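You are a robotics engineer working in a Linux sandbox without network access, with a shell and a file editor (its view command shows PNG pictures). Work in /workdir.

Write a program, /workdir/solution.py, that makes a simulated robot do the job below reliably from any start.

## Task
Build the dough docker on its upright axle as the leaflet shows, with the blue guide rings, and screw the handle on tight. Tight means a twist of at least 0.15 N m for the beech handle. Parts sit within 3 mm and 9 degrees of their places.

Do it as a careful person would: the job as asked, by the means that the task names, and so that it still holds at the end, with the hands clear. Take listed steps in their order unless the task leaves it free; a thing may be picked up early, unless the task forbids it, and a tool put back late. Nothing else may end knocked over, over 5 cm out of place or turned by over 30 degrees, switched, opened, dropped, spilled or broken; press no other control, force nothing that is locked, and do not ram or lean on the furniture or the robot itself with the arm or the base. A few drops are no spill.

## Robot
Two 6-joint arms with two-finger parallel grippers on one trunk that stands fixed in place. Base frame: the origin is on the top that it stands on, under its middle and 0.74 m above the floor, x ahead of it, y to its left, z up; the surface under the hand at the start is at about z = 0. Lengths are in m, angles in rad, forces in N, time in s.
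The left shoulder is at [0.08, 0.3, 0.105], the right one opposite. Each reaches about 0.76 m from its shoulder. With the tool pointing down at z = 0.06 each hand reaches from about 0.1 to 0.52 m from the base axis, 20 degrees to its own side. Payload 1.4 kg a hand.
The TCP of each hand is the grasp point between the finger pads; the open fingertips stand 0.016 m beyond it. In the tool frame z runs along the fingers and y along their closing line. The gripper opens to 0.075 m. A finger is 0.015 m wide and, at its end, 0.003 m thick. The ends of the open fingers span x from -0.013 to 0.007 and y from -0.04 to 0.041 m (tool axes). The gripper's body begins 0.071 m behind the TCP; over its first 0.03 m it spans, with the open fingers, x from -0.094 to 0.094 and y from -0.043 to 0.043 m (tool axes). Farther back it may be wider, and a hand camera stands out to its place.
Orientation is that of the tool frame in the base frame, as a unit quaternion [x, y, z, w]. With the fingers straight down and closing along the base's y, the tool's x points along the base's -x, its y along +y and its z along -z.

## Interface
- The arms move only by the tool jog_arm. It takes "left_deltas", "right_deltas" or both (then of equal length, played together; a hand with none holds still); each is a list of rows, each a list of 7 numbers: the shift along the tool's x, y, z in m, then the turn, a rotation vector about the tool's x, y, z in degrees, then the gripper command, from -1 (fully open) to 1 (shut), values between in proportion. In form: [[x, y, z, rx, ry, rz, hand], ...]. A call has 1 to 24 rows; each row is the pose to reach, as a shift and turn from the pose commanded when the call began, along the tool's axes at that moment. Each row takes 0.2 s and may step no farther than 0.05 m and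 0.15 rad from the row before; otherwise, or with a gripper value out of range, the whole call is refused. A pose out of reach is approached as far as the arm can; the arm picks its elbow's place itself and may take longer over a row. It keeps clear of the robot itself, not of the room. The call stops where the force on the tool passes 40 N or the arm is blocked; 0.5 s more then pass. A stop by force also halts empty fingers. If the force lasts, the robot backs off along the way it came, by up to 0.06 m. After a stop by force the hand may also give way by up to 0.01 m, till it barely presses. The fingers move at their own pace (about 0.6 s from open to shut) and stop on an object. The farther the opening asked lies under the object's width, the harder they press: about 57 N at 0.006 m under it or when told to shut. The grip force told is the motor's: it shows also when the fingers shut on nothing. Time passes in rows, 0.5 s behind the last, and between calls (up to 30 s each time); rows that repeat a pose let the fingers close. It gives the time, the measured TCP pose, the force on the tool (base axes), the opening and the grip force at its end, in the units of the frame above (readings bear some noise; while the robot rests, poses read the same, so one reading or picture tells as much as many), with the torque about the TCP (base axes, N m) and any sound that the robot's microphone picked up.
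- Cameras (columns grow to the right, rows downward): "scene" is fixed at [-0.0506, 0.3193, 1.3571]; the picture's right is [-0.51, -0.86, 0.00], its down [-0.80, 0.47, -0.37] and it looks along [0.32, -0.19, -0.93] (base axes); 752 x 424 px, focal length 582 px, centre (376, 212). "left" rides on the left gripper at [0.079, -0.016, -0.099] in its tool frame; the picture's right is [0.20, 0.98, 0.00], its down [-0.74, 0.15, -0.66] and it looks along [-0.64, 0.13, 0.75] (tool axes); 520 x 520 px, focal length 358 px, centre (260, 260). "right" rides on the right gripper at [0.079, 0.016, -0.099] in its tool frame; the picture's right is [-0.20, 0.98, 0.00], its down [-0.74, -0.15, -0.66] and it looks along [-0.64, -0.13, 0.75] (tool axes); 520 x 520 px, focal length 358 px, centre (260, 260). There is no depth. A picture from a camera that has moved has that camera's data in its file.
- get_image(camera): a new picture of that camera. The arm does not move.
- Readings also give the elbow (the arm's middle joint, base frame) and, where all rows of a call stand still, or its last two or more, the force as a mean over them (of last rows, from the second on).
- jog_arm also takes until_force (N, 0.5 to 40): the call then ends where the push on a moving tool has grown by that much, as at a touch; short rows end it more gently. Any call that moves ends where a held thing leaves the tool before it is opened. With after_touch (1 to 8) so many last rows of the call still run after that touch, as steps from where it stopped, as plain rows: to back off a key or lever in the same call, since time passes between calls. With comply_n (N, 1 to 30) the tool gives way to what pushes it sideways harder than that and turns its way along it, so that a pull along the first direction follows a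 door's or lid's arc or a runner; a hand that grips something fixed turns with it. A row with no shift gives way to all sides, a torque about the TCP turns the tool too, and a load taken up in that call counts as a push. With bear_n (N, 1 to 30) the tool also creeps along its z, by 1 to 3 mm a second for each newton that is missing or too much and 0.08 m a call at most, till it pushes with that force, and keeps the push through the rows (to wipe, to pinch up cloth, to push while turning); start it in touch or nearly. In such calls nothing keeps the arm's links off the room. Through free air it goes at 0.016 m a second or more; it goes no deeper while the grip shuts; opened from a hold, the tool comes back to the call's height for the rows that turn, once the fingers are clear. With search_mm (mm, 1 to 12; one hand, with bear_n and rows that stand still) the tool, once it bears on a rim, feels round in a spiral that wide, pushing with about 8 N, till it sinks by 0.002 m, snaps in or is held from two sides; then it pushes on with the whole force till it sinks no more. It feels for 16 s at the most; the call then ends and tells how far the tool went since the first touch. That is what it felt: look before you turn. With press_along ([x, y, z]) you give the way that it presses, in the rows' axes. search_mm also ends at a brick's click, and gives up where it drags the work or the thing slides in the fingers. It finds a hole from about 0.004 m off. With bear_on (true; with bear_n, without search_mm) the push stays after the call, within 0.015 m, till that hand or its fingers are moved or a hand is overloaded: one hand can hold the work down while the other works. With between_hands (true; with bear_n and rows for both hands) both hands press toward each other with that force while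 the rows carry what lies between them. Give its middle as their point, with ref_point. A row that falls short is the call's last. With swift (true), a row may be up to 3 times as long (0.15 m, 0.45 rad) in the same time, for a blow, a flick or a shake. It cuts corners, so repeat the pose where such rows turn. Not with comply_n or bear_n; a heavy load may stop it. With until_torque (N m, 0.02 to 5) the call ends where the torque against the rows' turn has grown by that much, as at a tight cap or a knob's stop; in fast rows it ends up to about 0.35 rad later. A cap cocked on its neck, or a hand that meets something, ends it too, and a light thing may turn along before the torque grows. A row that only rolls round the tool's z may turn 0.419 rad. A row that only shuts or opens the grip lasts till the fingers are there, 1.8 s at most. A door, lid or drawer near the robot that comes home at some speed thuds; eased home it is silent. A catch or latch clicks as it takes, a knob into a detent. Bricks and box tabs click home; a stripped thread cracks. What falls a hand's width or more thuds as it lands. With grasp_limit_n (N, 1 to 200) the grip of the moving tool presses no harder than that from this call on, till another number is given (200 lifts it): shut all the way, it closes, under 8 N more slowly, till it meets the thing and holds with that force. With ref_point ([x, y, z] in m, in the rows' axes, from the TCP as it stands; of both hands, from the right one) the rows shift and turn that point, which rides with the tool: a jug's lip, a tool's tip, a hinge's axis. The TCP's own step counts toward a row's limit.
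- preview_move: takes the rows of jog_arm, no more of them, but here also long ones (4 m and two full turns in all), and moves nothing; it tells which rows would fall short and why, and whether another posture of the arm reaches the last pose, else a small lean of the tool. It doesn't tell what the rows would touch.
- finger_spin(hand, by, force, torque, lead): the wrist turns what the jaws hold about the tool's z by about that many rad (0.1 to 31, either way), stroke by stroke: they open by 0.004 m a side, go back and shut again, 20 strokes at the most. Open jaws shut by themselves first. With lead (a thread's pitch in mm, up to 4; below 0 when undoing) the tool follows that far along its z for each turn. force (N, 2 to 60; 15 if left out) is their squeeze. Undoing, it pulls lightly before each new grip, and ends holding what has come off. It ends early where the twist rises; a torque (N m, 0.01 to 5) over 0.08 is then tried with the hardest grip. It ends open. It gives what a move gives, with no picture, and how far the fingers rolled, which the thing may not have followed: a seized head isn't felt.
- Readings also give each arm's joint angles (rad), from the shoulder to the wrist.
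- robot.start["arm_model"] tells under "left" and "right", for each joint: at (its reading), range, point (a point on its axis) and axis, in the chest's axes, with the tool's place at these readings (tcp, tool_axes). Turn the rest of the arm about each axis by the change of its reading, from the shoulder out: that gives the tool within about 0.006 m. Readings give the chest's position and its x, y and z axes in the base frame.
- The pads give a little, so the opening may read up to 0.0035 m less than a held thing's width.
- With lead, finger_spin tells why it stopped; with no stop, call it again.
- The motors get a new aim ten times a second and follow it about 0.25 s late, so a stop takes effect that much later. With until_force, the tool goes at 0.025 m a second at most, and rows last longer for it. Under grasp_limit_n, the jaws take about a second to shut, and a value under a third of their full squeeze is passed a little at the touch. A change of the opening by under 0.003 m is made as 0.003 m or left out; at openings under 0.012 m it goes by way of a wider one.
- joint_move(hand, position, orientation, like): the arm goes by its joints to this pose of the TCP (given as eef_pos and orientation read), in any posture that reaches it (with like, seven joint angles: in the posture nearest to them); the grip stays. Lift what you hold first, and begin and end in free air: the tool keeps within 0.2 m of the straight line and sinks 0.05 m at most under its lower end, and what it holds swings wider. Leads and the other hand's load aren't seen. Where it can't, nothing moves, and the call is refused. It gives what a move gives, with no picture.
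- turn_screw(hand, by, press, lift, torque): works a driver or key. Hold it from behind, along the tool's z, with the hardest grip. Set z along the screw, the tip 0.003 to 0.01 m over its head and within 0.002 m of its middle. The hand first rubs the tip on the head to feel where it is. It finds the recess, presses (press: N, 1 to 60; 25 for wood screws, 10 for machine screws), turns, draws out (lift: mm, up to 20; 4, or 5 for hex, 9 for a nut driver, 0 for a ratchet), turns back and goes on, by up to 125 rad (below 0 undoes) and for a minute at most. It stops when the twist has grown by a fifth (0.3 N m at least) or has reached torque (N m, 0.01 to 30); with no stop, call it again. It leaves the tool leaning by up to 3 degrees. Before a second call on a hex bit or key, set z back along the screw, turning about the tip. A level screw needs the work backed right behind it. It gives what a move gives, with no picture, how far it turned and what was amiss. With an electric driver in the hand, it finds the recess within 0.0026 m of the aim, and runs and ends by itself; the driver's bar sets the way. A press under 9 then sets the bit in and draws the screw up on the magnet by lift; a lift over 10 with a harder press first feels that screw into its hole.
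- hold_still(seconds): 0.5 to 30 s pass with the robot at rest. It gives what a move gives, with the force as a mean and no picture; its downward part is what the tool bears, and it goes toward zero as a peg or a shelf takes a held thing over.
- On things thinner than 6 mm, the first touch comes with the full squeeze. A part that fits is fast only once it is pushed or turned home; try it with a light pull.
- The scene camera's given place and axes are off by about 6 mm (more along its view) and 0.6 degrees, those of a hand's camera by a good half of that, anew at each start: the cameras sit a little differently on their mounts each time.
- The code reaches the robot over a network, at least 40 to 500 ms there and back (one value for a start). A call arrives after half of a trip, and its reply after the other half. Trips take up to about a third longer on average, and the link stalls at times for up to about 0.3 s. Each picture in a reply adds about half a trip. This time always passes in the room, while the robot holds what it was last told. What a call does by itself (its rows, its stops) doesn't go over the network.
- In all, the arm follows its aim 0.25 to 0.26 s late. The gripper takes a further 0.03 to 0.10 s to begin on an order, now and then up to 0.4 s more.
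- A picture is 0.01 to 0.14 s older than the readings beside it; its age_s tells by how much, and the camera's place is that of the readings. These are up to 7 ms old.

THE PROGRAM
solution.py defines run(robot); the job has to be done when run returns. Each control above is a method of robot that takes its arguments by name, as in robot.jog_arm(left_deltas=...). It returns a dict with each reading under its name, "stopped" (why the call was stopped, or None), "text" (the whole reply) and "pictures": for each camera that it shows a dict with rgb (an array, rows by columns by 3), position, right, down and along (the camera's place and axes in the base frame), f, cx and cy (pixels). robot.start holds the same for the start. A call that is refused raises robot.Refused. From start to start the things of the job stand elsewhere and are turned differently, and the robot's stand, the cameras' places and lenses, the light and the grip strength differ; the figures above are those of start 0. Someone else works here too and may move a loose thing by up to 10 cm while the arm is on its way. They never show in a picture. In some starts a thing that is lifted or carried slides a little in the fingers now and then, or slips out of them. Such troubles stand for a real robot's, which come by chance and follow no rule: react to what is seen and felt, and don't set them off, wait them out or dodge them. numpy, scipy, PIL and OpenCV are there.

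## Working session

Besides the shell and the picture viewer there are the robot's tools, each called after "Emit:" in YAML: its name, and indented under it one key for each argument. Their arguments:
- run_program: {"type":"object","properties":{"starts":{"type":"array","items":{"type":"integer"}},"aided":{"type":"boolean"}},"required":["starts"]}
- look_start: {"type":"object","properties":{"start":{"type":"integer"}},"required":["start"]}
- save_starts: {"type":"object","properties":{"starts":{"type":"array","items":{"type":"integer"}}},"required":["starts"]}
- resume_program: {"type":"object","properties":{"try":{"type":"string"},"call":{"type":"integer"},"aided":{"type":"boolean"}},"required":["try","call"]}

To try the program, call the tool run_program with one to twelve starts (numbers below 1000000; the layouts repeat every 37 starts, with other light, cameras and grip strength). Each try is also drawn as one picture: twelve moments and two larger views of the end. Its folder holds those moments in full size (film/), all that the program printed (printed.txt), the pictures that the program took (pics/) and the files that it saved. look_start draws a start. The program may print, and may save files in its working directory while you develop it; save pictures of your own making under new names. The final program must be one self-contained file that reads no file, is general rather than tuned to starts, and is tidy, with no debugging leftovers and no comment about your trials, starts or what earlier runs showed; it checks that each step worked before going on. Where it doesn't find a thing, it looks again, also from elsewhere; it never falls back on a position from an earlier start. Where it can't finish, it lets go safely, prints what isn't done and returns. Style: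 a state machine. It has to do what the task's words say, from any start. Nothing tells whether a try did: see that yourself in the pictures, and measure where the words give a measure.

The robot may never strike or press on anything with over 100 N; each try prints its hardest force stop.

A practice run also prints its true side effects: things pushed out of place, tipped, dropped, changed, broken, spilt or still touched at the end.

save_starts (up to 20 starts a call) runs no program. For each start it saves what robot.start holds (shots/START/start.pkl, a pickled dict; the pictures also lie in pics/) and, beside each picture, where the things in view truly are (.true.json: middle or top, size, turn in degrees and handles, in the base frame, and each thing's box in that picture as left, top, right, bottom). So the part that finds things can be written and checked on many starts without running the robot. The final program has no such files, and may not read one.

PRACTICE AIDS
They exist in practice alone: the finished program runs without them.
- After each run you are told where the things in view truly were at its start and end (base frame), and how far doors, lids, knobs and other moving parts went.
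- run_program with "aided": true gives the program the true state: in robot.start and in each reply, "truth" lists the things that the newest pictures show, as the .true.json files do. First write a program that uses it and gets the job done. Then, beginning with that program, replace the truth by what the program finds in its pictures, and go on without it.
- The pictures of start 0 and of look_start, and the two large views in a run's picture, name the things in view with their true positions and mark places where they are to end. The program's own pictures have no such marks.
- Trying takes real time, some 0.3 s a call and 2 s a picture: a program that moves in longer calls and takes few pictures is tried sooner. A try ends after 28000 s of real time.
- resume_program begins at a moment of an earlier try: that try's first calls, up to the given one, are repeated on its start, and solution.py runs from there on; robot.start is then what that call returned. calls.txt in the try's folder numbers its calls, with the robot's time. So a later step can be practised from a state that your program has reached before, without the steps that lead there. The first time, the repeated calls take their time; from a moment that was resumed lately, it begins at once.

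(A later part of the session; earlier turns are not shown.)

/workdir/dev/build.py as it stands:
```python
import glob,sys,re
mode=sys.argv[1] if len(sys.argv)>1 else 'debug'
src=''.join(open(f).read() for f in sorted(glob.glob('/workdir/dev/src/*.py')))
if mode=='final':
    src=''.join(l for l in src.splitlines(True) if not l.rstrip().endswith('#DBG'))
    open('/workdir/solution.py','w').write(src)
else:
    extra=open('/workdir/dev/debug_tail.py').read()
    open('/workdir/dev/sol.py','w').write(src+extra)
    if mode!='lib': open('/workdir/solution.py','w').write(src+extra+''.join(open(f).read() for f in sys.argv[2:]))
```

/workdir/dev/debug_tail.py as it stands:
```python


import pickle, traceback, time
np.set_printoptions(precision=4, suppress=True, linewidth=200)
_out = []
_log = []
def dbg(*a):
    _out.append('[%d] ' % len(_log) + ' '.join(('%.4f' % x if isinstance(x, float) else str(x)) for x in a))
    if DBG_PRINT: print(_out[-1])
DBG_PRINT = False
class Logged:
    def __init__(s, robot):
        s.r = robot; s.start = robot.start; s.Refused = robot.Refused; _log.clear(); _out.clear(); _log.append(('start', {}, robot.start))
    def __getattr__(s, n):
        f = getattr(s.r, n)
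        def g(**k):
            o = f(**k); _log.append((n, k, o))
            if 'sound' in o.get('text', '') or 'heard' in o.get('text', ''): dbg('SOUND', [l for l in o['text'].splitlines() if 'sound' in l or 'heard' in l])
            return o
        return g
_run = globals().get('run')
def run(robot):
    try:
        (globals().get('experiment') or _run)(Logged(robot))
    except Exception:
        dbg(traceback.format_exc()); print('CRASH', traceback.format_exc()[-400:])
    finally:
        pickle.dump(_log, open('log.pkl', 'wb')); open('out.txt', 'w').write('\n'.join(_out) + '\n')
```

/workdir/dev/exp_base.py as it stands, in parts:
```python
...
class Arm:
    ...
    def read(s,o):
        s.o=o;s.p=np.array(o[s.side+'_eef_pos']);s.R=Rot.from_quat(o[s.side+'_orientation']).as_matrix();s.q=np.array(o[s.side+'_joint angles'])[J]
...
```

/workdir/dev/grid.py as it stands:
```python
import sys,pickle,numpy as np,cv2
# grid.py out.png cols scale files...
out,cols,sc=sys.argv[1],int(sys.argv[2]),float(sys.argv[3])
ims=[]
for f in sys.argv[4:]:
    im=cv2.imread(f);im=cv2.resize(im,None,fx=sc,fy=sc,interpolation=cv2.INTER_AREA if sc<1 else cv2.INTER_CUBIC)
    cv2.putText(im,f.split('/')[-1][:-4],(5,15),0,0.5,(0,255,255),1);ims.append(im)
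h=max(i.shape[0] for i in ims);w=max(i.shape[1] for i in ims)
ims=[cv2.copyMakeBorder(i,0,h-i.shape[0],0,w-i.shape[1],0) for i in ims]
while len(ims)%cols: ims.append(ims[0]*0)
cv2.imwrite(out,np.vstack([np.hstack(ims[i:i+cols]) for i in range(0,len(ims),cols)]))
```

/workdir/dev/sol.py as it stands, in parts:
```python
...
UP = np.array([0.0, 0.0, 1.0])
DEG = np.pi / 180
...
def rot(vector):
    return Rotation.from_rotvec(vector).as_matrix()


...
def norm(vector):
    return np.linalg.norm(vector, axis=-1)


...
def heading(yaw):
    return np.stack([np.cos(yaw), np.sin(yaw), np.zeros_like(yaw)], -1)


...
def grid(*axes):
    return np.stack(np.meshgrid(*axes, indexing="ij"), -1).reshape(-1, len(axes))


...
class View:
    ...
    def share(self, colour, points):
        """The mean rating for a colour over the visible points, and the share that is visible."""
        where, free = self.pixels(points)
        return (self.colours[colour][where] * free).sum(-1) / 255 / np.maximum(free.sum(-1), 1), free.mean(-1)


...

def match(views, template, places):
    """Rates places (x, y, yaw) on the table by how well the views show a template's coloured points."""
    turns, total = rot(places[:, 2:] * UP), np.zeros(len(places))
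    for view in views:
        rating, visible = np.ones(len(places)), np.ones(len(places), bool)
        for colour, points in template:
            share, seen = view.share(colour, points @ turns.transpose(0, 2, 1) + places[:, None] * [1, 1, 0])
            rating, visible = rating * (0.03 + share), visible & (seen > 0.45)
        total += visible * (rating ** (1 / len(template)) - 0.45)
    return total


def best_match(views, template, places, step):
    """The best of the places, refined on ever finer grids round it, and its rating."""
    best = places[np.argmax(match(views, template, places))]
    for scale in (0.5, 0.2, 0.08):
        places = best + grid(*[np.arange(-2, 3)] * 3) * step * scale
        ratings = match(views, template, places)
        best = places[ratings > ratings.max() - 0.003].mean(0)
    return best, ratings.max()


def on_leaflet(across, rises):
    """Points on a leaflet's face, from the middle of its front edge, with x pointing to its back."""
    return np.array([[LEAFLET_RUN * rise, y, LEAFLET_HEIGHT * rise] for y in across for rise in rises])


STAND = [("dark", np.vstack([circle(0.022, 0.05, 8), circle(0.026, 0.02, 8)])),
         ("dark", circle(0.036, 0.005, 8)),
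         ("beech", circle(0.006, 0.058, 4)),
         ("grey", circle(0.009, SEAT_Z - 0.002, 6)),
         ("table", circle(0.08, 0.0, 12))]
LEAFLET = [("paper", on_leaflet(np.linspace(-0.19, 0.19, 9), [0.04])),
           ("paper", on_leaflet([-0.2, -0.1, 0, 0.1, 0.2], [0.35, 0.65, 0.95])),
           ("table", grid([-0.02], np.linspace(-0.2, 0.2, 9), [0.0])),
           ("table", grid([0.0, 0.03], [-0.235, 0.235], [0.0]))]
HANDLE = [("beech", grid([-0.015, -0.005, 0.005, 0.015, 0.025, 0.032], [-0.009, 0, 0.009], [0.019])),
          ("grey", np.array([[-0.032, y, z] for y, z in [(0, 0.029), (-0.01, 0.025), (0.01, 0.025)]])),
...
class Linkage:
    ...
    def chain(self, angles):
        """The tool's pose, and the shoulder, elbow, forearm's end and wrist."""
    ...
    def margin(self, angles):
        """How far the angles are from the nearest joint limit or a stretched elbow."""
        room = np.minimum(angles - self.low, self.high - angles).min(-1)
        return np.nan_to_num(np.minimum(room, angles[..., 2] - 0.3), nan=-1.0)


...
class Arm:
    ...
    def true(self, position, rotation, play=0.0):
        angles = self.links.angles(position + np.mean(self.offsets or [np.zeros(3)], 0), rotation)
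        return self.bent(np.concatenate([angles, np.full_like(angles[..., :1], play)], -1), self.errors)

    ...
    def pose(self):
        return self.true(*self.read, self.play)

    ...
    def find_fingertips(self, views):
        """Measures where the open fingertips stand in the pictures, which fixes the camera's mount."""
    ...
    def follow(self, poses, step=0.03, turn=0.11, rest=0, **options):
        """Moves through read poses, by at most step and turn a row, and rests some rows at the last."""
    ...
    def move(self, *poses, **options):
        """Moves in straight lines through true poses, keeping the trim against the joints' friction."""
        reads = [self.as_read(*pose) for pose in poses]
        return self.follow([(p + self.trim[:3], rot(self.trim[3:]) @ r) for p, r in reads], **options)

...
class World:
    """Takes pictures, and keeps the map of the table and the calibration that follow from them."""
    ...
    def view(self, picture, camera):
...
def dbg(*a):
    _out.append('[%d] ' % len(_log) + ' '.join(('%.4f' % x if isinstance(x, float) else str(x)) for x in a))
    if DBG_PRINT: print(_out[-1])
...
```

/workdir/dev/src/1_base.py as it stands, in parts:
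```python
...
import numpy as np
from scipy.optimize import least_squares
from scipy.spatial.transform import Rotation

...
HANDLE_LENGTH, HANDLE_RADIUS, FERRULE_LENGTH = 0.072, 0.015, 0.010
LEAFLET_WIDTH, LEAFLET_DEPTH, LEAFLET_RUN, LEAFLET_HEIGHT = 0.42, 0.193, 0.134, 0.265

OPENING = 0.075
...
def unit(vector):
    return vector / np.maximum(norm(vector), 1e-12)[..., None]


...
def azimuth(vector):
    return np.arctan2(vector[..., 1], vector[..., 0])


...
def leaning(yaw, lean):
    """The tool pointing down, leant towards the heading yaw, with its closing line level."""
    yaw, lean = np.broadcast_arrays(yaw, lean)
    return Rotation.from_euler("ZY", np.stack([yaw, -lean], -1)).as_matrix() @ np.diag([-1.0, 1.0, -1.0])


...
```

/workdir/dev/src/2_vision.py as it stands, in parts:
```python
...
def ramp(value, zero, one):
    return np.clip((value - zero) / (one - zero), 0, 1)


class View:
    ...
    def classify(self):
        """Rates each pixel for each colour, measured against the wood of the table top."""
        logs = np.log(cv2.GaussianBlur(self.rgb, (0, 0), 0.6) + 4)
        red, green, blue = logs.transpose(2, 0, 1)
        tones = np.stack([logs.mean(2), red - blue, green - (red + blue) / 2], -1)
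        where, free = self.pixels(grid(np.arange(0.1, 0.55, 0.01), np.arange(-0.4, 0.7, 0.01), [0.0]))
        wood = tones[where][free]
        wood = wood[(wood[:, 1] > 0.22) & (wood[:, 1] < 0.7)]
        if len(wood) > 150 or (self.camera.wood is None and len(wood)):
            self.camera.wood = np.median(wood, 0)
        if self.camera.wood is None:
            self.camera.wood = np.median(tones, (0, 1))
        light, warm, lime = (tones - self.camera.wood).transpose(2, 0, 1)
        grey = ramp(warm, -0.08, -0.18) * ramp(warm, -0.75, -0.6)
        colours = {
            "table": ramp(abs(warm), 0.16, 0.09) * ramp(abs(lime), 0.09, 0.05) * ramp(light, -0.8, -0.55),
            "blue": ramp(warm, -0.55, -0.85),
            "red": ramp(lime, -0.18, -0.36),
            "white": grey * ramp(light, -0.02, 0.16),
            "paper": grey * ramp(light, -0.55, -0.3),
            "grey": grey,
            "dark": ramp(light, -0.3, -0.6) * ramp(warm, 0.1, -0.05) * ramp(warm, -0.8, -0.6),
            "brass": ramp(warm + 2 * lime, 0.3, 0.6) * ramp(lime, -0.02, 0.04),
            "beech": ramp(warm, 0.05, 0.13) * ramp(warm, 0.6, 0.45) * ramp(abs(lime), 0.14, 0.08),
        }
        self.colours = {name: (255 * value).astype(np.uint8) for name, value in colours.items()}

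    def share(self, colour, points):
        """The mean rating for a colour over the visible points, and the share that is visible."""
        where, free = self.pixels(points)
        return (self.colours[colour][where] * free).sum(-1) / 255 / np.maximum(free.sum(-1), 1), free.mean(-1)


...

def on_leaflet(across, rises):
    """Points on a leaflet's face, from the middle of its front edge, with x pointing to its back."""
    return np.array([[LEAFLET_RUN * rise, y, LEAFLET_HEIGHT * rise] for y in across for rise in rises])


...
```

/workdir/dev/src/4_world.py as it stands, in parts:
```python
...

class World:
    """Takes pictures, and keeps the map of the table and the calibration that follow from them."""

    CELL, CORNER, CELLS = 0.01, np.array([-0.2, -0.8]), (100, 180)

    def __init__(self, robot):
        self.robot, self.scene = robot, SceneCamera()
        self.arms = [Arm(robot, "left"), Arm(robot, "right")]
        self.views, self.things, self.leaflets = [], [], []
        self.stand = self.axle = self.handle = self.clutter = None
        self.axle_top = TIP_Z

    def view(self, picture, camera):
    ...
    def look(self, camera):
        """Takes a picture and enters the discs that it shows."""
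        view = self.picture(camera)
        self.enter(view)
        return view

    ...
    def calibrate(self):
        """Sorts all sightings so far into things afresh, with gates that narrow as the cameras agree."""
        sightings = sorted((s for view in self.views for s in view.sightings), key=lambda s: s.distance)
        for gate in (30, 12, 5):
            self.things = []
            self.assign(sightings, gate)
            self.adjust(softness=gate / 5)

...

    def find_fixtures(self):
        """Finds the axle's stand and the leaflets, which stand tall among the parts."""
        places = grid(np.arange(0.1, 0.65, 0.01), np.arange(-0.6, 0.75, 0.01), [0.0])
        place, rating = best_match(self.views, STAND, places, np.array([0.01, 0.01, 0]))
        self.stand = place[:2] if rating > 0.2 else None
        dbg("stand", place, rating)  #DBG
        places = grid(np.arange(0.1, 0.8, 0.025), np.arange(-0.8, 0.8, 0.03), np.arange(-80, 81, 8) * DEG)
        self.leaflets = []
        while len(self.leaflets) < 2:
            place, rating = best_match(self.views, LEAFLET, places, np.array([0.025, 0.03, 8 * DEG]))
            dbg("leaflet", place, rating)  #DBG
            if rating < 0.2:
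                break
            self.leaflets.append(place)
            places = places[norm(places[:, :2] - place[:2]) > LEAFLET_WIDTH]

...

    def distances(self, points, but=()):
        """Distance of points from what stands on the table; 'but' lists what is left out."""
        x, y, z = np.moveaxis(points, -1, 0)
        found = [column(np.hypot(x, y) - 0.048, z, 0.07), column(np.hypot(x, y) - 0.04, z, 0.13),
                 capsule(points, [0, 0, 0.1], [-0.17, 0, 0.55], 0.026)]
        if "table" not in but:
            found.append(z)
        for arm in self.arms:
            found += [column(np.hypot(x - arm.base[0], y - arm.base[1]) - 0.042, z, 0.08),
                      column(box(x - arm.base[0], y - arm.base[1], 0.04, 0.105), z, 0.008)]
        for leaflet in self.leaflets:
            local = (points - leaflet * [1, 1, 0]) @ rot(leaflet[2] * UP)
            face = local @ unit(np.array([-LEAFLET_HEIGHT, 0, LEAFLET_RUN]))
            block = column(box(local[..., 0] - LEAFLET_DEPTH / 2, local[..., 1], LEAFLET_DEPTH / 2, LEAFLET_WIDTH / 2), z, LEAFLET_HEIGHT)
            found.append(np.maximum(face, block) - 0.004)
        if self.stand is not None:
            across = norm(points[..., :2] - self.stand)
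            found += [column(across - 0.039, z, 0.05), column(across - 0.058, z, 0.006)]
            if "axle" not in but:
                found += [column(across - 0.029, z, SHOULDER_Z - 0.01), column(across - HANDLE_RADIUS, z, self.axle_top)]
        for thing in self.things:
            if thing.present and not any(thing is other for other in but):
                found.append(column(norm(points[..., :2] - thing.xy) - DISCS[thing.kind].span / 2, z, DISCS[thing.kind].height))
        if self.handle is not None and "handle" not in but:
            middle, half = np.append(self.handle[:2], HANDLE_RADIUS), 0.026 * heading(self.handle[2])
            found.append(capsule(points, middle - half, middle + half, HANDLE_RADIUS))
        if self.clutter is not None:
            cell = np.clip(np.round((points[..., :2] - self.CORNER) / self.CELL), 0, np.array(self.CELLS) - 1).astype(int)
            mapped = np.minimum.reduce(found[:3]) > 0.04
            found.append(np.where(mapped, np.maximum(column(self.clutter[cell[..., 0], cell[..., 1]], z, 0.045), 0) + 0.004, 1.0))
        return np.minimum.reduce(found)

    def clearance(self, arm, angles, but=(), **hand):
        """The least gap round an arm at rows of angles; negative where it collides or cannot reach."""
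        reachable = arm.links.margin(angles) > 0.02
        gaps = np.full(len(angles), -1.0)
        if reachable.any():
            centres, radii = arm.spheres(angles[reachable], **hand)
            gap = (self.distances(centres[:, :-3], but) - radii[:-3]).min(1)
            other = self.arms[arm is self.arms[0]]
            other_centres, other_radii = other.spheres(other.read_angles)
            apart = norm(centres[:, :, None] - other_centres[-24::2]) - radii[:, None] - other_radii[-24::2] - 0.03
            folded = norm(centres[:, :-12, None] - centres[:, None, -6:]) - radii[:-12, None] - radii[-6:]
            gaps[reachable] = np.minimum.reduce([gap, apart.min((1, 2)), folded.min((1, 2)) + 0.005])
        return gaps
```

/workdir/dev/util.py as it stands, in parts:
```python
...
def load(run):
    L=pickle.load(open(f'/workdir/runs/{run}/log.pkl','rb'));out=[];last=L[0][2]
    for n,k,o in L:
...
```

View /workdir/dev/a.png

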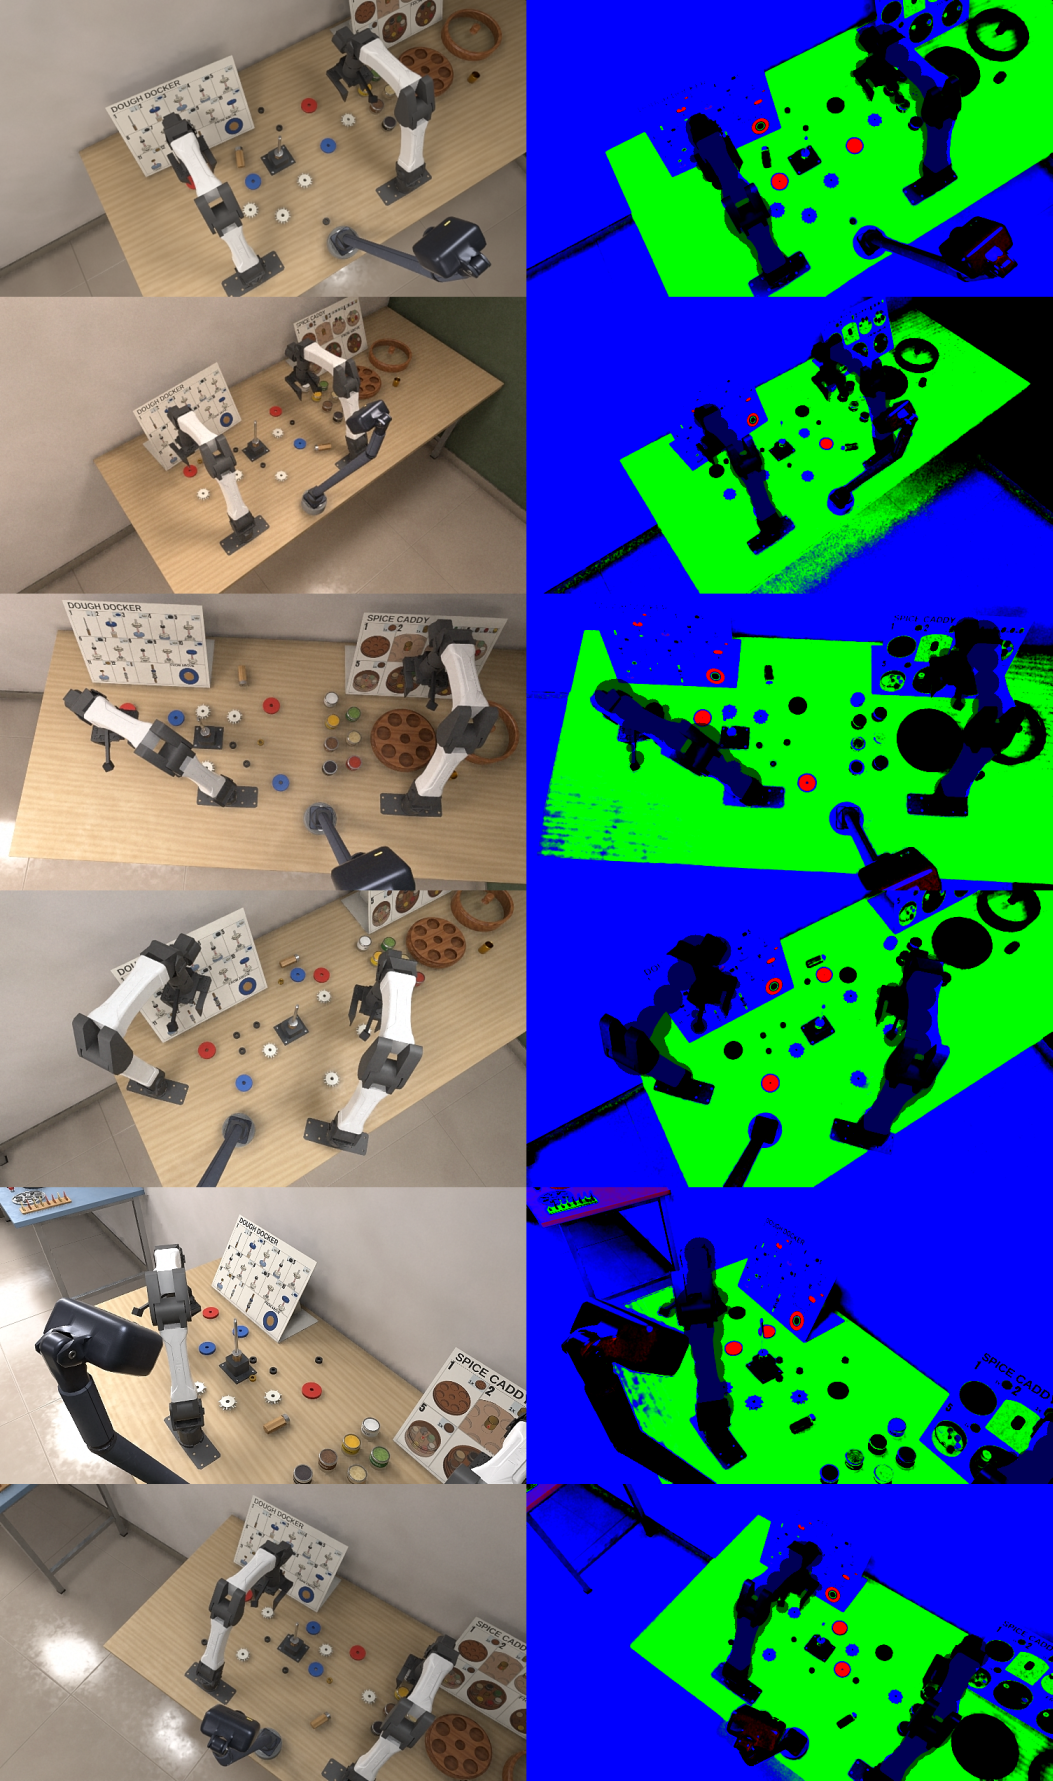

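```bash
cd /workdir/dev; python3 - <<'EOF'
s=open('src/2_vision.py').read()
a=s.index('def match(');b=s.index('def best_match')
s=s[:a]+'''def match(views, template, places):
    """Rates places (x, y, yaw) on the table, from 0 to 1, by how well the views show a template's coloured points."""
    turns, rating = rot(places[:, 2:] * UP), np.ones(len(places))
    for colour, points in template:
        points = points @ turns.transpose(0, 2, 1) + places[:, None] * [1, 1, 0]
        shares, seen = np.transpose([view.share(colour, points) for view in views], (1, 0, 2))
        rating *= 0.03 + ((shares * seen).sum(0) + 0.03) / (seen.sum(0) + 0.15)
    return rating ** (1 / len(template))


'''+s[b:]
a=s.index('LEAFLET = ');b=s.index('HANDLE = ')
s=s[:a]+'''LEAFLET = [("paper", on_leaflet(np.linspace(-0.2, 0.2, 6), [0.02, 0.06, 0.15])),
           ("table", grid([-0.006, -0.02, -0.04], np.linspace(-0.2, 0.2, 6), [0.0])),
           ("paper", on_leaflet([-0.204, -0.19, 0.19, 0.204], [0.04, 0.12, 0.25])),
           ("table", grid([0.01, 0.035, 0.06], [0.22, 0.25], [0.0])),
           ("table", grid([0.01, 0.035, 0.06], [-0.22, -0.25], [0.0]))]
'''+s[b:]
open('src/2_vision.py','w').write(s)
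EOF
cat > t14.py <<'EOF'
import pickle,time,sol,json,glob
from sol import *
class R: pass
for n in range(37):
    r=R();r.start=pickle.load(open(f'../shots/{n}/start.pkl','rb'));w=World(r);t=time.time()
    for c,k in ((w.scene,'scene'),(w.arms[0],'left'),(w.arms[1],'right')): w.views.append(w.view(r.start['pictures'][k],c))
    T={}
    for f in glob.glob(f'../shots/{n}/pics/*.true.json'):
        d=json.load(open(f))
        for t_ in (d if isinstance(d,list) else d.get('things',d)): T[t_['name']]=t_
    places = grid(np.arange(0.1, 0.8, 0.025), np.arange(-0.8, 0.8, 0.03), np.arange(-80, 81, 8) * DEG)
    s=''
    for i in range(3):
        p,ra=best_match(w.views,LEAFLET,places,np.array([0.025,0.03,8*DEG]));places = places[norm(places[:, :2] - p[:2]) > 0.4]
        s+=' | %.3f %.3f %3.0f r%.2f'%(p[0],p[1],p[2]/DEG,ra)
        for k in ('dough docker leaflet','spice caddy leaflet'):
            if k in T:
                y=(T[k]['yaw']+90)*DEG;c=np.array(T[k]['centre'])-0.0965*heading(np.array(y))
                if norm(c[:2]-p[:2])<0.2: s+=' E(%.0f %.0f %.0f)'%(*((p[:2]-c[:2])*1e3),(p[2]-y)/DEG)
    p,ra=best_match(w.views,STAND,grid(np.arange(0.1, 0.65, 0.01), np.arange(-0.6, 0.75, 0.01), [0.0]),np.array([0.01,0.01,0]))
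    print(n,s,'S',p[:2].round(3),round(ra,2),((p[:2]-T['docker axle']['centre'][:2])*1e3).round() if 'docker axle' in T else '')
print(w.arms[0].links.low/DEG,w.arms[0].links.high/DEG,w.arms[0].links.lengths)
EOF
python3 build.py lib; python3 t14.py
```

```text
0  | 0.508 0.243  -4 r0.86 | 0.216 -0.411 -39 r0.68 | 0.520 -0.750   7 r0.64 S [ 0.466 -0.42 ] 0.61 
1  | 0.522 0.192   3 r0.85 | 0.546 -0.650   1 r0.64 | 0.172 -0.033  70 r0.69 S [0.358 0.036] 0.79 
2  | 0.417 0.603  -0 r0.84 | 0.439 -0.401   1 r0.67 E(2 -101 1) | 0.133 -0.076  79 r0.67 S [0.205 0.414] 0.57 [-50.  34.]
3  | 0.538 0.250   2 r0.88 | 0.148 0.059 -59 r0.64 | 0.137 -0.393  33 r0.65 S [0.353 0.031] 0.67 
4  | 0.541 0.251   2 r0.86 | 0.590 -0.507 -22 r0.62 | 0.178 -0.032   9 r0.60 S [0.354 0.029] 0.66 
5  | 0.362 0.190  46 r0.83 E(5 2 1) | 0.215 -0.214 -11 r0.74 | 0.512 -0.495  28 r0.67 S [ 0.367 -0.08 ] 0.66 [-4.  1.]
6  | 0.521 0.131   1 r0.90 | 0.148 -0.200   8 r0.68 | 0.724 -0.736  72 r0.60 S [ 0.267 -0.422] 0.61 [ -88. -352.]
7  | 0.521 0.267   5 r0.85 | 0.194 -0.318   8 r0.66 | 0.172 0.524 -50 r0.59 S [0.352 0.034] 0.69 
8  | 0.573 0.160  22 r0.75 E(62 -19 19) | 0.229 0.457 -69 r0.79 | 0.330 -0.219 -63 r0.66 S [ 0.366 -0.087] 0.67 
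9  | 0.518 0.267  -3 r0.85 | 0.195 0.057  87 r0.73 | 0.528 -0.601  -1 r0.61 S [ 0.598 -0.555] 0.52 
10  | 0.548 0.252   1 r0.87 | 0.184 -0.073  58 r0.69 | 0.194 0.516 -51 r0.64 S [0.349 0.026] 0.64 
11  | 0.526 0.258  -0 r0.87 | 0.130 0.072 -56 r0.66 | 0.265 -0.331 -24 r0.65 S [0.33  0.033] 0.65 
12  | 0.541 0.255   4 r0.82 | 0.233 -0.040  37 r0.65 | 0.174 0.515 -48 r0.57 S [0.36  0.035] 0.72 
13  | 0.496 0.132   7 r0.68 E(-21 -61 11) | 0.192 0.466 -67 r0.71 | 0.719 -0.429  18 r0.67 S [ 0.347 -0.055] 0.83 [-8. 15.]
14  | 0.539 0.249  13 r0.76 | 0.171 -0.351  48 r0.67 | 0.100 0.400 -25 r0.59 S [0.345 0.035] 0.82 
15  | 0.511 -0.352   8 r0.71 E(23 -102 8) | 0.524 0.623  23 r0.74 | 0.685 0.083  11 r0.67 S [0.291 0.422] 0.86 [-14.  -8.]
16  | 0.545 0.233   1 r0.88 | 0.446 -0.362  66 r0.66 | 0.098 -0.139  32 r0.61 S [0.358 0.025] 0.71 
17  | 0.580 0.345  14 r0.76 | 0.177 0.336  72 r0.70 | 0.141 -0.132 -12 r0.67 S [0.246 0.448] 0.62 
18  | 0.492 0.318  -0 r0.82 | 0.214 -0.215 -34 r0.67 | 0.538 -0.681  43 r0.63 S [0.34  0.031] 0.63 
19  | 0.199 0.464 -64 r0.74 | 0.496 0.050 -47 r0.65 | 0.770 -0.494  50 r0.58 S [0.346 0.127] 0.78 
20  | 0.531 0.261   3 r0.88 | 0.097 0.335  25 r0.66 | 0.197 -0.351  54 r0.68 S [0.35 0.02] 0.61 
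21  | 0.536 0.594   0 r0.83 | 0.200 0.365 -70 r0.60 | 0.476 -0.289 -17 r0.57 E(-62 11 -17) S [0.35  0.365] 0.91 
22  | 0.445 0.220 -40 r0.70 | 0.244 -0.502 -25 r0.64 | 0.133 -0.060  55 r0.61 S [ 0.341 -0.052] 0.87 [-14.  18.]
23  | 0.474 0.669   1 r0.88 | 0.192 0.243  61 r0.76 | 0.501 -0.330   8 r0.68 E(13 -130 8) S [0.285 0.469] 0.62 [-20. -11.]
24  | 0.564 0.685  19 r0.67 | 0.748 0.111   7 r0.55 | 0.242 0.398 -21 r0.53 S [0.364 0.45 ] 0.88 [ 9. 20.]
25  | 0.551 0.190   1 r0.84 | 0.283 -0.311 -30 r0.64 | 0.116 0.163  40 r0.59 S [0.366 0.036] 0.67 
26  | 0.534 0.256   0 r0.89 | 0.291 -0.241 -36 r0.63 | 0.104 0.241   1 r0.65 S [0.344 0.031] 0.7 
27  | 0.515 0.293  -6 r0.84 | 0.559 -0.710  41 r0.64 | 0.205 -0.066  62 r0.64 S [0.359 0.023] 0.66 
28  | 0.570 0.338  13 r0.79 | 0.530 -0.559  -1 r0.62 | 0.425 -0.167   8 r0.59 S [0.34 0.13] 0.72 
29  | 0.538 0.115  -3 r0.86 | 0.219 0.436 -72 r0.75 | 0.175 -0.352  48 r0.67 S [ 0.345 -0.066] 0.65 [-10.   4.]
30  | 0.526 0.261   6 r0.81 | 0.350 -0.378  72 r0.67 | 0.100 0.403  38 r0.63 S [0.346 0.048] 0.69 
31  | 0.499 0.177  19 r0.76 E(30 -16 17) | 0.264 0.570 -87 r0.74 | 0.672 -0.666 -70 r0.72 S [ 0.303 -0.008] 0.82 
32  | 0.262 0.280  52 r0.70 E(-11 6 7) | 0.180 -0.260  40 r0.70 | 0.629 -0.294 -35 r0.62 S [ 0.295 -0.006] 0.68 
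33  | 0.224 0.434 -72 r0.78 | 0.552 0.130  27 r0.74 | 0.686 -0.497   4 r0.63 S [ 0.356 -0.081] 0.72 [  1. -11.]
34  | 0.552 0.244  -1 r0.82 | 0.127 0.099 -49 r0.70 | 0.199 -0.365  55 r0.70 S [0.362 0.028] 0.71 
35  | 0.527 0.668   2 r0.81 | 0.249 0.339  65 r0.62 | 0.532 -0.040  47 r0.60 S [0.369 0.412] 0.77 [ 14. -18.]
36  | 0.522 0.637   0 r0.89 | 0.173 0.215  49 r0.73 | 0.531 -0.247 -15 r0.75 E(-6 3 -15) S [0.204 0.194] 0.62 [-151. -236.]
[-172.995   -88.0046  -11.756   -74.2426  -87.9973 -118.0046] [148.0051 117.9955 161.244  101.7575  88.0027 117.9955] [0.264  0.2523 0.0739]
```

```bash
cd /workdir/dev; python3 - <<'EOF'
s=open('src/1_base.py').read()
s=s.replace('LEAFLET_WIDTH, LEAFLET_DEPTH, LEAFLET_RUN, LEAFLET_HEIGHT = 0.42, 0.193, 0.134, 0.265\n','')
s=s.replace('from scipy.optimize import least_squares\n','from scipy.ndimage import distance_transform_edt, map_coordinates\nfrom scipy.optimize import least_squares\nfrom scipy.sparse.csgraph import dijkstra\n')
open('src/1_base.py','w').write(s)

s=open('src/2_vision.py').read()
a=s.index('def on_leaflet');b=s.index('STAND = ')
s=s[:a]+s[b:]
a=s.index('LEAFLET = ');b=s.index('HANDLE = ')
s=s[:a]+s[b:]
s=s.replace('''            "paper": grey * ramp(light, -0.55, -0.3),\n''','')
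s=s.replace('''    def share(self, colour, points):''','''    def steepness(self, points):
        return np.clip(-unit(points - self.position)[..., 2], 0, 1)

    def share(self, colour, points):''')
s=s.replace('''        rating *= 0.03 + ((shares * seen).sum(0) + 0.03) / (seen.sum(0) + 0.15)''','''        seen = seen * [view.steepness(points[:, 0]) ** 3 for view in views]
        rating *= 0.03 + (shares * seen).sum(0) / (seen.sum(0) + 0.05)''')
open('src/2_vision.py','w').write(s)

s=open('src/4_world.py').read()
s=s.replace('''    CELL, CORNER, CELLS = 0.01, np.array([-0.2, -0.8]), (100, 180)
''','''    VOXEL, CORNER, VOXELS, TALLEST = 0.01, np.array([-0.2, -0.8, 0.0]), (100, 180, 36), 0.27
''')
s=s.replace('''self.views, self.things, self.leaflets = [], [], []''','''self.views, self.things, self.random = [], [], np.random.default_rng(0)''')
a=s.index('    def find_fixtures');b=s.index('    def distances')
s=s[:a]+'''    def find_stand(self):
        places = grid(np.arange(0.12, 0.65, 0.01), np.arange(-0.6, 0.75, 0.01), [0.0])
        places = places[np.min([norm(places - arm.base) for arm in self.arms], 0) > 0.14]
        place, rating = best_match(self.views, STAND, places, np.array([0.01, 0.01, 0]))
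        self.stand = place[:2] if rating > 0.55 else None
        dbg("stand", place, rating)  #DBG

    def bare(self, points):
        """Whether the views see bare table behind the points."""
        bare = seen = 0
        for view in self.views:
            share, visible = view.share("table", points[..., None, :])
            weight = visible * view.steepness(points) ** 2
            bare, seen = bare + share * weight, seen + weight
        return bare > np.maximum(0.3 * seen, 0.08)

    def find_clutter(self):
        """Maps the distance to all unknown things: whatever is left after carving out the free lines of sight."""
        cells = grid(np.arange(self.VOXELS[0]), np.arange(self.VOXELS[1]), [0]) * self.VOXEL + self.CORNER
        covered = ~self.bare(cells)
        levels = np.array([0.02, 0.035, 0.06, 0.1, 0.15, 0.2])
        heights = np.zeros(len(cells))
        heights[covered] = np.where(self.bare(cells[covered, None] + levels[:, None] * UP), levels, self.TALLEST).min(1)
        known = self.distances(cells + 0.001 * UP, but=("table", "clutter"))
        heights[(known < 0.012) | ((known < 0.035) & (heights < 0.07))] = 0
        heights = cv2.medianBlur(heights.reshape(self.VOXELS[:2]).astype(np.float32), 3)
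        self.heights = heights  #DBG
        free = np.arange(self.VOXELS[2]) * self.VOXEL >= heights[..., None]
        self.clutter = (distance_transform_edt(free) - 0.8) * self.VOXEL

'''+s[b:]
a=s.index('        for leaflet in self.leaflets');b=s.index('        if self.stand is not None:')
s=s[:a]+s[b:]
a=s.index('        if self.clutter is not None:');b=s.index('        return np.minimum.reduce(found)')
s=s[:a]+'''        if "clutter" not in but:
            found.append(z - self.TALLEST if self.clutter is None else
                         map_coordinates(self.clutter, np.moveaxis(points - self.CORNER, -1, 0) / self.VOXEL, order=1, mode="nearest"))
'''+s[b:]
s+='''
    def route(self, arm, goal):
        """The corners of a path in joint angles from the arm's aim to the goal that keeps clear, or None."""
        ends = np.array([arm.links.angles(*arm.aim), goal])
        raised = (ends[:, None] + grid([0], [0, -0.15, -0.35, -0.6], [-0.3, 0, 0.3], [0], [0], [0])).reshape(-1, 6)
        swung = np.column_stack([raised[::-1, 0], raised[:, 1:]])
        nodes = np.vstack([ends, raised, swung, raised + self.random.normal(0, 0.3, raised.shape)])
        gaps = self.clearance(arm, nodes)
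        nodes = np.vstack([ends, nodes[2:][gaps[2:] > 0.02]])
        lengths = norm((nodes[:, None] - nodes) * [1, 1, 1, 0.4, 0.4, 0.3]) + 0.2
        for _ in range(60):
            before = dijkstra(lengths, indices=1, return_predecessors=True)[1]
            if before[0] < 0:
                break
            path = [0]
            while path[-1] != 1:
                path.append(before[path[-1]])
            for a, b in zip(path, path[1:]):
                line = between(nodes[a], nodes[b])
                needed = np.maximum(gaps[:2], -0.02) - 0.003 + 0.08 * norm(line[:, None] - ends)
                if (self.clearance(arm, line) < np.minimum(needed.min(1), 0.018)).any():
                    lengths[a, b] = lengths[b, a] = np.inf
                    break
            else:
                return nodes[path]
        return None

    def travel(self, arm, goal):
        """Moves an arm to joint angles, round whatever is in the way. Tells whether it got there."""
        path = self.route(arm, goal)
        if path is None:
            dbg("no route", arm.side, goal)  #DBG
            return False
        arm.trim = np.zeros(6)
        return not any(arm.follow(list(zip(*arm.links.chain(between(a, b))[:2]))) for a, b in zip(path, path[1:]))

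    def look_over(self, arm, targets, weights=1.0):
        """Takes a picture from where the hand's camera best sees those targets that it has seen least."""
        def sharpness(position, axes):
            rays = targets - position[:, None]
            local = rays @ axes
            framed = (abs(local[..., 0]) < 0.6 * local[..., 2]) & (abs(local[..., 1] + 0.36 * local[..., 2]) < 0.28 * local[..., 2])
            return framed * ramp(-unit(rays)[..., 2], 0.35, 0.8) / np.maximum(norm(rays), 0.25)

        seen = sum(sharpness(view.position[None], view.axes[None])[0] for view in self.views if view.camera is arm)
        angles = self.random.uniform([-1.3, -1.0, 0.5, 2.0, -0.8, -1.9], [1.3, 0.9, 2.4, 3.3, 0.8, 1.9], (6000, 6))
        angles[:, 0] += azimuth(targets.mean(0) - arm.base)
        angles[:, 3] -= angles[:, 1] + angles[:, 2]
        angles = angles[arm.links.margin(angles) > 0.1]
        ratings = (sharpness(*arm.place(np.pad(angles, [(0, 0), (0, 1)]), arm.errors)) * weights / (1 + seen) ** 1.5).sum(1)
        angles = angles[np.argsort(-ratings)[:600]]
        for goal in angles[self.clearance(arm, angles) > 0.04][:6]:
            if self.travel(arm, goal):
                return self.look(arm)
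        return None
'''
s=s.replace('''class World:''','''def between(start, end):
    return np.linspace(start, end, int(abs(end - start).max() / 0.035) + 2)[1:]


class World:''')
open('src/4_world.py','w').write(s)
EOF
cat > x1.py <<'EOF'


def experiment(robot):
    w = World(robot)
    for arm in w.arms:
        position, rotation = arm.pose
        out = azimuth(position - arm.base)
        reach = norm(position[:2] - arm.base[:2])
        arm.move((position * [1, 1, 0] + 0.17 * UP, leaning(out, 12 * DEG)), (position * [1, 1, 0] + 0.32 * UP, leaning(out, 45 * DEG)))
        goal = arm.angles(arm.base + 0.2 * heading(np.array(arm.mirror[1] * 60 * DEG)) + 0.33 * UP, leaning(arm.mirror[1] * 60 * DEG, 50 * DEG))
        dbg('park', w.travel(arm, goal), arm.pose[0], goal / DEG)
    w.look(w.scene)
    w.find_stand(); w.find_clutter()
    arm = min(w.arms, key=lambda a: norm(w.stand - a.base[:2]) - 0.01 * a.mirror[1]) if w.stand is not None else w.arms[0]
    cells = grid(np.arange(0.05, 0.65, 0.05), np.arange(-0.6, 0.9, 0.05), [0.0])
    cells = cells[norm(cells[:, :2] - w.stand) < 0.42]
    for i in range(9):
        things = np.array([t.centre for t in w.things])
        t0 = time.time()
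        v = w.look_over(arm, np.vstack([cells, things]), np.repeat([1.0, 8.0], [len(cells), len(things)]))
        dbg('look', arm.read_angles / DEG, len(v.sightings), time.time() - t0)
        if i == 4:
            arm.find_fingertips([v for v in w.views if v.camera is arm]); w.calibrate(); w.find_stand(); w.find_clutter()
    w.calibrate(); w.find_stand(); w.find_clutter()
    for r, az, z, lean in [(0.0, 0, 0.235, 33), (0.0, 35, 0.235, 40), (0.0, -35, 0.235, 40), (-0.04, 0, 0.27, 36), (-0.05, 0, 0.2, 45)]:
        yaw = azimuth(np.append(w.stand, 0) - arm.base) + az * DEG
        goal = arm.angles(np.append(w.stand, z) + r * heading(yaw), leaning(yaw, lean * DEG))
        if arm.links.margin(goal) > 0.02 and w.travel(arm, goal):
            w.look(arm)
    dbg([(t.kind, len(t.sightings), t.xy.round(3).tolist()) for t in w.things])
EOF
python3 build.py debug x1.py; grep -n "STAND = " -A5 src/2_vision.py
```

```text
238:STAND = [("dark", np.vstack([circle(0.022, 0.05, 8), circle(0.026, 0.02, 8)])),
239-         ("dark", circle(0.036, 0.005, 8)),
240-         ("beech", circle(0.006, 0.058, 4)),
241-         ("grey", circle(0.009, SEAT_Z - 0.002, 6)),
242-         ("table", circle(0.08, 0.0, 12))]
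243-HANDLE = [("beech", grid([-0.015, -0.005, 0.005, 0.015, 0.025, 0.032], [-0.009, 0, 0.009], [0.019])),
```

Emit:
run_program:
  starts: [0]
  aided: true

```text
start 0: the program ran to its end; ended at 5 s after 3 calls; force stops 0; side effects: none; picture: runs/008_start0/film.png
truly, at the start (base frame, m): blue guide ring middle [0.329, 0.146, 0.006], turned -178.0 degrees; white studded wheel middle [0.357, -0.271, 0.007], turned 144.0 degrees; black spacer middle [0.458, -0.037, 0.006], turned 133.0 degrees; white studded wheel middle [0.176, 0.12, 0.007], turned 116.0 degrees; black spacer middle [0.087, 0.005, 0.006], turned 108.0 degrees; white studded wheel middle [0.247, 0.203, 0.007], turned 8.0 degrees; black spacer middle [0.554, -0.016, 0.006], turned 141.0 degrees; white studded wheel middle [0.242, -0.009, 0.007], turned -172.0 degrees; blue guide ring middle [0.31, -0.152, 0.006], turned -151.0 degrees; brass collar middle [0.464, 0.229, 0.005], turned -63.0 degrees; beech handle middle [0.427, 0.143, 0.015], turned 158.0 degrees; red guide ring middle [0.435, 0.32, 0.006], turned 90.0 degrees; yellow turmeric pot middle [0.425, -0.39, 0.021], turned 0.0 degrees; brown cumin pot middle [0.345, -0.385, 0.021], turned 0.0 degrees; white salt pot middle [0.505, -0.385, 0.021], turned 0.0 degrees; red guide ring middle [0.48, -0.18, 0.006], turned 90.0 degrees
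truly, at the end (base frame, m): blue guide ring middle [0.329, 0.146, 0.006], turned -178.0 degrees; white studded wheel middle [0.357, -0.271, 0.007], turned 144.0 degrees; black spacer middle [0.458, -0.037, 0.006], turned 133.0 degrees; white studded wheel middle [0.176, 0.12, 0.007], turned 116.0 degrees; black spacer middle [0.087, 0.005, 0.006], turned 108.0 degrees; white studded wheel middle [0.247, 0.203, 0.007], turned 8.0 degrees; black spacer middle [0.554, -0.016, 0.006], turned 141.0 degrees; white studded wheel middle [0.242, -0.009, 0.007], turned -172.0 degrees; blue guide ring middle [0.31, -0.152, 0.006], turned -151.0 degrees; brass collar middle [0.464, 0.229, 0.005], turned -63.0 degrees; beech handle middle [0.427, 0.143, 0.015], turned 158.0 degrees; red guide ring middle [0.435, 0.32, 0.006], turned 90.0 degrees; yellow turmeric pot middle [0.425, -0.39, 0.021], turned 0.0 degrees; dough docker leaflet middle [0.614, 0.243, 0.133], turned -94.0 degrees; brown cumin pot middle [0.345, -0.385, 0.021], turned 0.0 degrees; white salt pot middle [0.505, -0.385, 0.021], turned 0.0 degrees
CRASH eback (most recent call last):
  File "solution.py", line 899, in run
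    (globals().get('experiment') or _run)(Logged(robot))
    ~~~~~~~~~~~~~~~~~~~~~~~~~~~~~~~~~~~~~^^^^^^^^^^^^^^^
  File "solution.py", line 919, in experiment
    cells = cells[norm(cells[:, :2] - w.stand) < 0.42]
                       ~~~~~~~~~~~~~^~~~~~~~~
TypeError: unsupported operand type(s) for -: 'float' and 'NoneType'
```

```bash
cd /workdir; head -20 runs/008_start0/out.txt; python3 - <<'EOF'
import pickle
L=pickle.load(open('runs/008_start0/log.pkl','rb'))
print(L[1][2]['text'][:1500])
EOF
```

```text
[2] no route left [ 1.0475 -0.5655  1.2819  1.5525 -0.0003 -0.0002]
[2] park False [0.3962 0.2957 0.3148] [ 60.019  -32.4031  73.4494  88.9536  -0.0146  -0.0122]
[3] no route right [-1.0467 -0.5654  1.2818  1.5525 -0.0004 -0.0003]
[3] park False [ 0.3956 -0.2968  0.3143] [-59.9735 -32.3948  73.4409  88.9539  -0.0203  -0.017 ]
[4] stand [0.3304 0.0296 0.    ] 0.5476
[4] Traceback (most recent call last):
  File "solution.py", line 899, in run
    (globals().get('experiment') or _run)(Logged(robot))
    ~~~~~~~~~~~~~~~~~~~~~~~~~~~~~~~~~~~~~^^^^^^^^^^^^^^^
  File "solution.py", line 919, in experiment
    cells = cells[norm(cells[:, :2] - w.stand) < 0.42]
                       ~~~~~~~~~~~~~^~~~~~~~~
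TypeError: unsupported operand type(s) for -: 'float' and 'NoneType'

clock: 2.2
left_eef_pos: [0.3962, 0.2957, 0.3148]
left_orientation: [0.006, 0.927, -0.004, 0.375]
left_force: [-1.1, 1.5, -4.4]
left_moment: [-0.04, 0.0, -0.05]
left_grip_width: 0.0749
left_grip_force: 0.1
left_joint angles: [0.01, -0.082, 0.0, 1.257, 1.199, 1.566, 0.0]
left_elbow: [0.058, 0.2998, 0.3679]
right_eef_pos: [0.3963, -0.2963, 0.1216]
right_orientation: [0.002, 1.0, 0.003, -0.016]
right_force: [-0.7, 0.1, -0.3]
right_moment: [0.02, 0.01, 0.0]
right_grip_width: 0.0749
right_grip_force: 0.0
right_joint angles: [0.007, 0.457, 0.0, 1.281, 1.436, 1.566, 0.01]
right_elbow: [0.196, -0.2988, 0.3419]
left joints allow a turn about the tool's z of: [2.094, -2.094]
chest position: [-0.0, -0.0, 0.105]
chest axes: [[1.0, 0.0, 0.0], [0.0, 1.0, 0.0], [0.0, 0.0, 1.0]]
```

```bash
cd /workdir/dev; python3 - <<'EOF'
s=open('src/4_world.py').read()
s=s.replace('''            gap = (self.distances(centres[:, :-3], but) - radii[:-3]).min(1)
''','''            gap = np.minimum((self.distances(centres[:, :-6], but) - radii[:-6]).min(1),
                             (self.distances(centres[:, -6:-3], (*but, "clutter")) - radii[-6:-3]).min(1))
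''').replace('rating > 0.55','rating > 0.4')
open('src/4_world.py','w').write(s)
EOF
python3 build.py debug x1.py
```

```text
(no output)
```

Emit:
run_program:
  starts: [0]
  aided: true

```text
start 0: the program ran to its end; ended at 77 s after 41 calls; force stops 0; side effects: none; picture: runs/009_start0/film.png
truly, at the start (base frame, m): blue guide ring middle [0.329, 0.146, 0.006], turned -178.0 degrees; white studded wheel middle [0.357, -0.271, 0.007], turned 144.0 degrees; black spacer middle [0.458, -0.037, 0.006], turned 133.0 degrees; white studded wheel middle [0.176, 0.12, 0.007], turned 116.0 degrees; black spacer middle [0.087, 0.005, 0.006], turned 108.0 degrees; white studded wheel middle [0.247, 0.203, 0.007], turned 8.0 degrees; black spacer middle [0.554, -0.016, 0.006], turned 141.0 degrees; white studded wheel middle [0.242, -0.009, 0.007], turned -172.0 degrees; blue guide ring middle [0.31, -0.152, 0.006], turned -151.0 degrees; brass collar middle [0.464, 0.229, 0.005], turned -63.0 degrees; beech handle middle [0.427, 0.143, 0.015], turned 158.0 degrees; red guide ring middle [0.435, 0.32, 0.006], turned 90.0 degrees; yellow turmeric pot middle [0.425, -0.39, 0.021], turned 0.0 degrees; brown cumin pot middle [0.345, -0.385, 0.021], turned 0.0 degrees; white salt pot middle [0.505, -0.385, 0.021], turned 0.0 degrees; red guide ring middle [0.48, -0.18, 0.006], turned 90.0 degrees
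truly, at the end (base frame, m): blue guide ring middle [0.329, 0.146, 0.006], turned -178.0 degrees; white studded wheel middle [0.357, -0.271, 0.007], turned 144.0 degrees; black spacer middle [0.458, -0.037, 0.006], turned 133.0 degrees; white studded wheel middle [0.176, 0.12, 0.007], turned 116.0 degrees; black spacer middle [0.087, 0.005, 0.006], turned 108.0 degrees; white studded wheel middle [0.247, 0.203, 0.007], turned 8.0 degrees; black spacer middle [0.554, -0.016, 0.006], turned 141.0 degrees; white studded wheel middle [0.242, -0.009, 0.007], turned -172.0 degrees; blue guide ring middle [0.31, -0.152, 0.006], turned -151.0 degrees; brass collar middle [0.464, 0.229, 0.005], turned -63.0 degrees; beech handle middle [0.427, 0.143, 0.015], turned 158.0 degrees; docker axle middle [0.355, 0.03, 0.108], turned -90.0 degrees; red guide ring middle [0.435, 0.32, 0.006], turned 90.0 degrees; red chilli pot middle [0.285, -0.46, 0.021], turned 0.0 degrees; black mustard pot middle [0.265, -0.38, 0.021], turned 0.0 degrees; dough docker leaflet middle [0.614, 0.243, 0.133], turned -94.0 degrees
```

```bash
cd /workdir; cat runs/009_start0/out.txt | cut -c1-900; cd dev; rm -f a.png; python3 grid.py a.png 5 0.6 ../runs/009_start0/pics/*left.png
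```

```text
[3] park True [0.1608 0.4744 0.3316] [ 60.019  -32.4031  73.4494  88.9536  -0.0146  -0.0122]
[5] park True [ 0.1608 -0.4749  0.3338] [-59.9735 -32.3948  73.4409  88.9539  -0.0203  -0.017 ]
[6] stand [0.3308 0.03   0.    ] 0.5266
[9] look [-60.4181  -2.0284  52.4483  90.1803  16.0616 -98.3647] 5 4.9746
[11] look [-50.444  -14.1412  97.0126  83.094   24.8394 -54.8807] 2 2.0863
[13] look [-42.9531 -19.0155  89.9009  92.2777  41.3233 -83.6699] 3 1.5916
[15] look [-50.4798 -19.1603  94.9727  89.6917  -6.315  -62.62  ] 2 1.8919
[20] look [-39.4985 -21.544  107.2562  52.5902 -39.3978  89.4892] 4 5.9871
[20] stand [0.349  0.0332 0.    ] 0.7163
[22] look [-63.8107   0.6526  91.5315  76.0905 -15.0683 -16.9067] 2 3.6833
[25] look [-58.9542  47.1343  34.3998  75.2972  44.2497 -98.562 ] 2 3.8863
[28] look [ -62.5577  -26.9137  100.3998   79.6916   20.4435 -103.756 ] 7 3.2827
[31] look [-43.1735  10.0162  49.4488  88.5801 -33.5357  88.4533] 6 5.0578
[31] stand [0.3496 0.0348 0.    ] 0.7153
[42] [('spacer', 3, [0.079, 0.001]), ('wheel', 4, [0.235, -0.012]), ('wheel', 3, [0.241, 0.201]), ('wheel', 2, [0.169, 0.117]), ('spacer', 8, [0.548, -0.019]), ('red ring', 9, [0.474, -0.184]), ('blue ring', 3, [0.324, 0.143]), ('collar', 3, [0.459, 0.227]), ('red ring', 2, [0.43, 0.318]), ('blue ring', 4, [0.303, -0.156]), ('spacer', 5, [0.451, -0.041]), ('wheel', 9, [0.351, -0.275]), ('wheel', 2, [0.519, -0.413]), ('wheel', 1, [0.532, -0.429]), ('wheel', 1, [0.511, -0.424]), ('spacer', 1, [0.821, -1.268])]
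```

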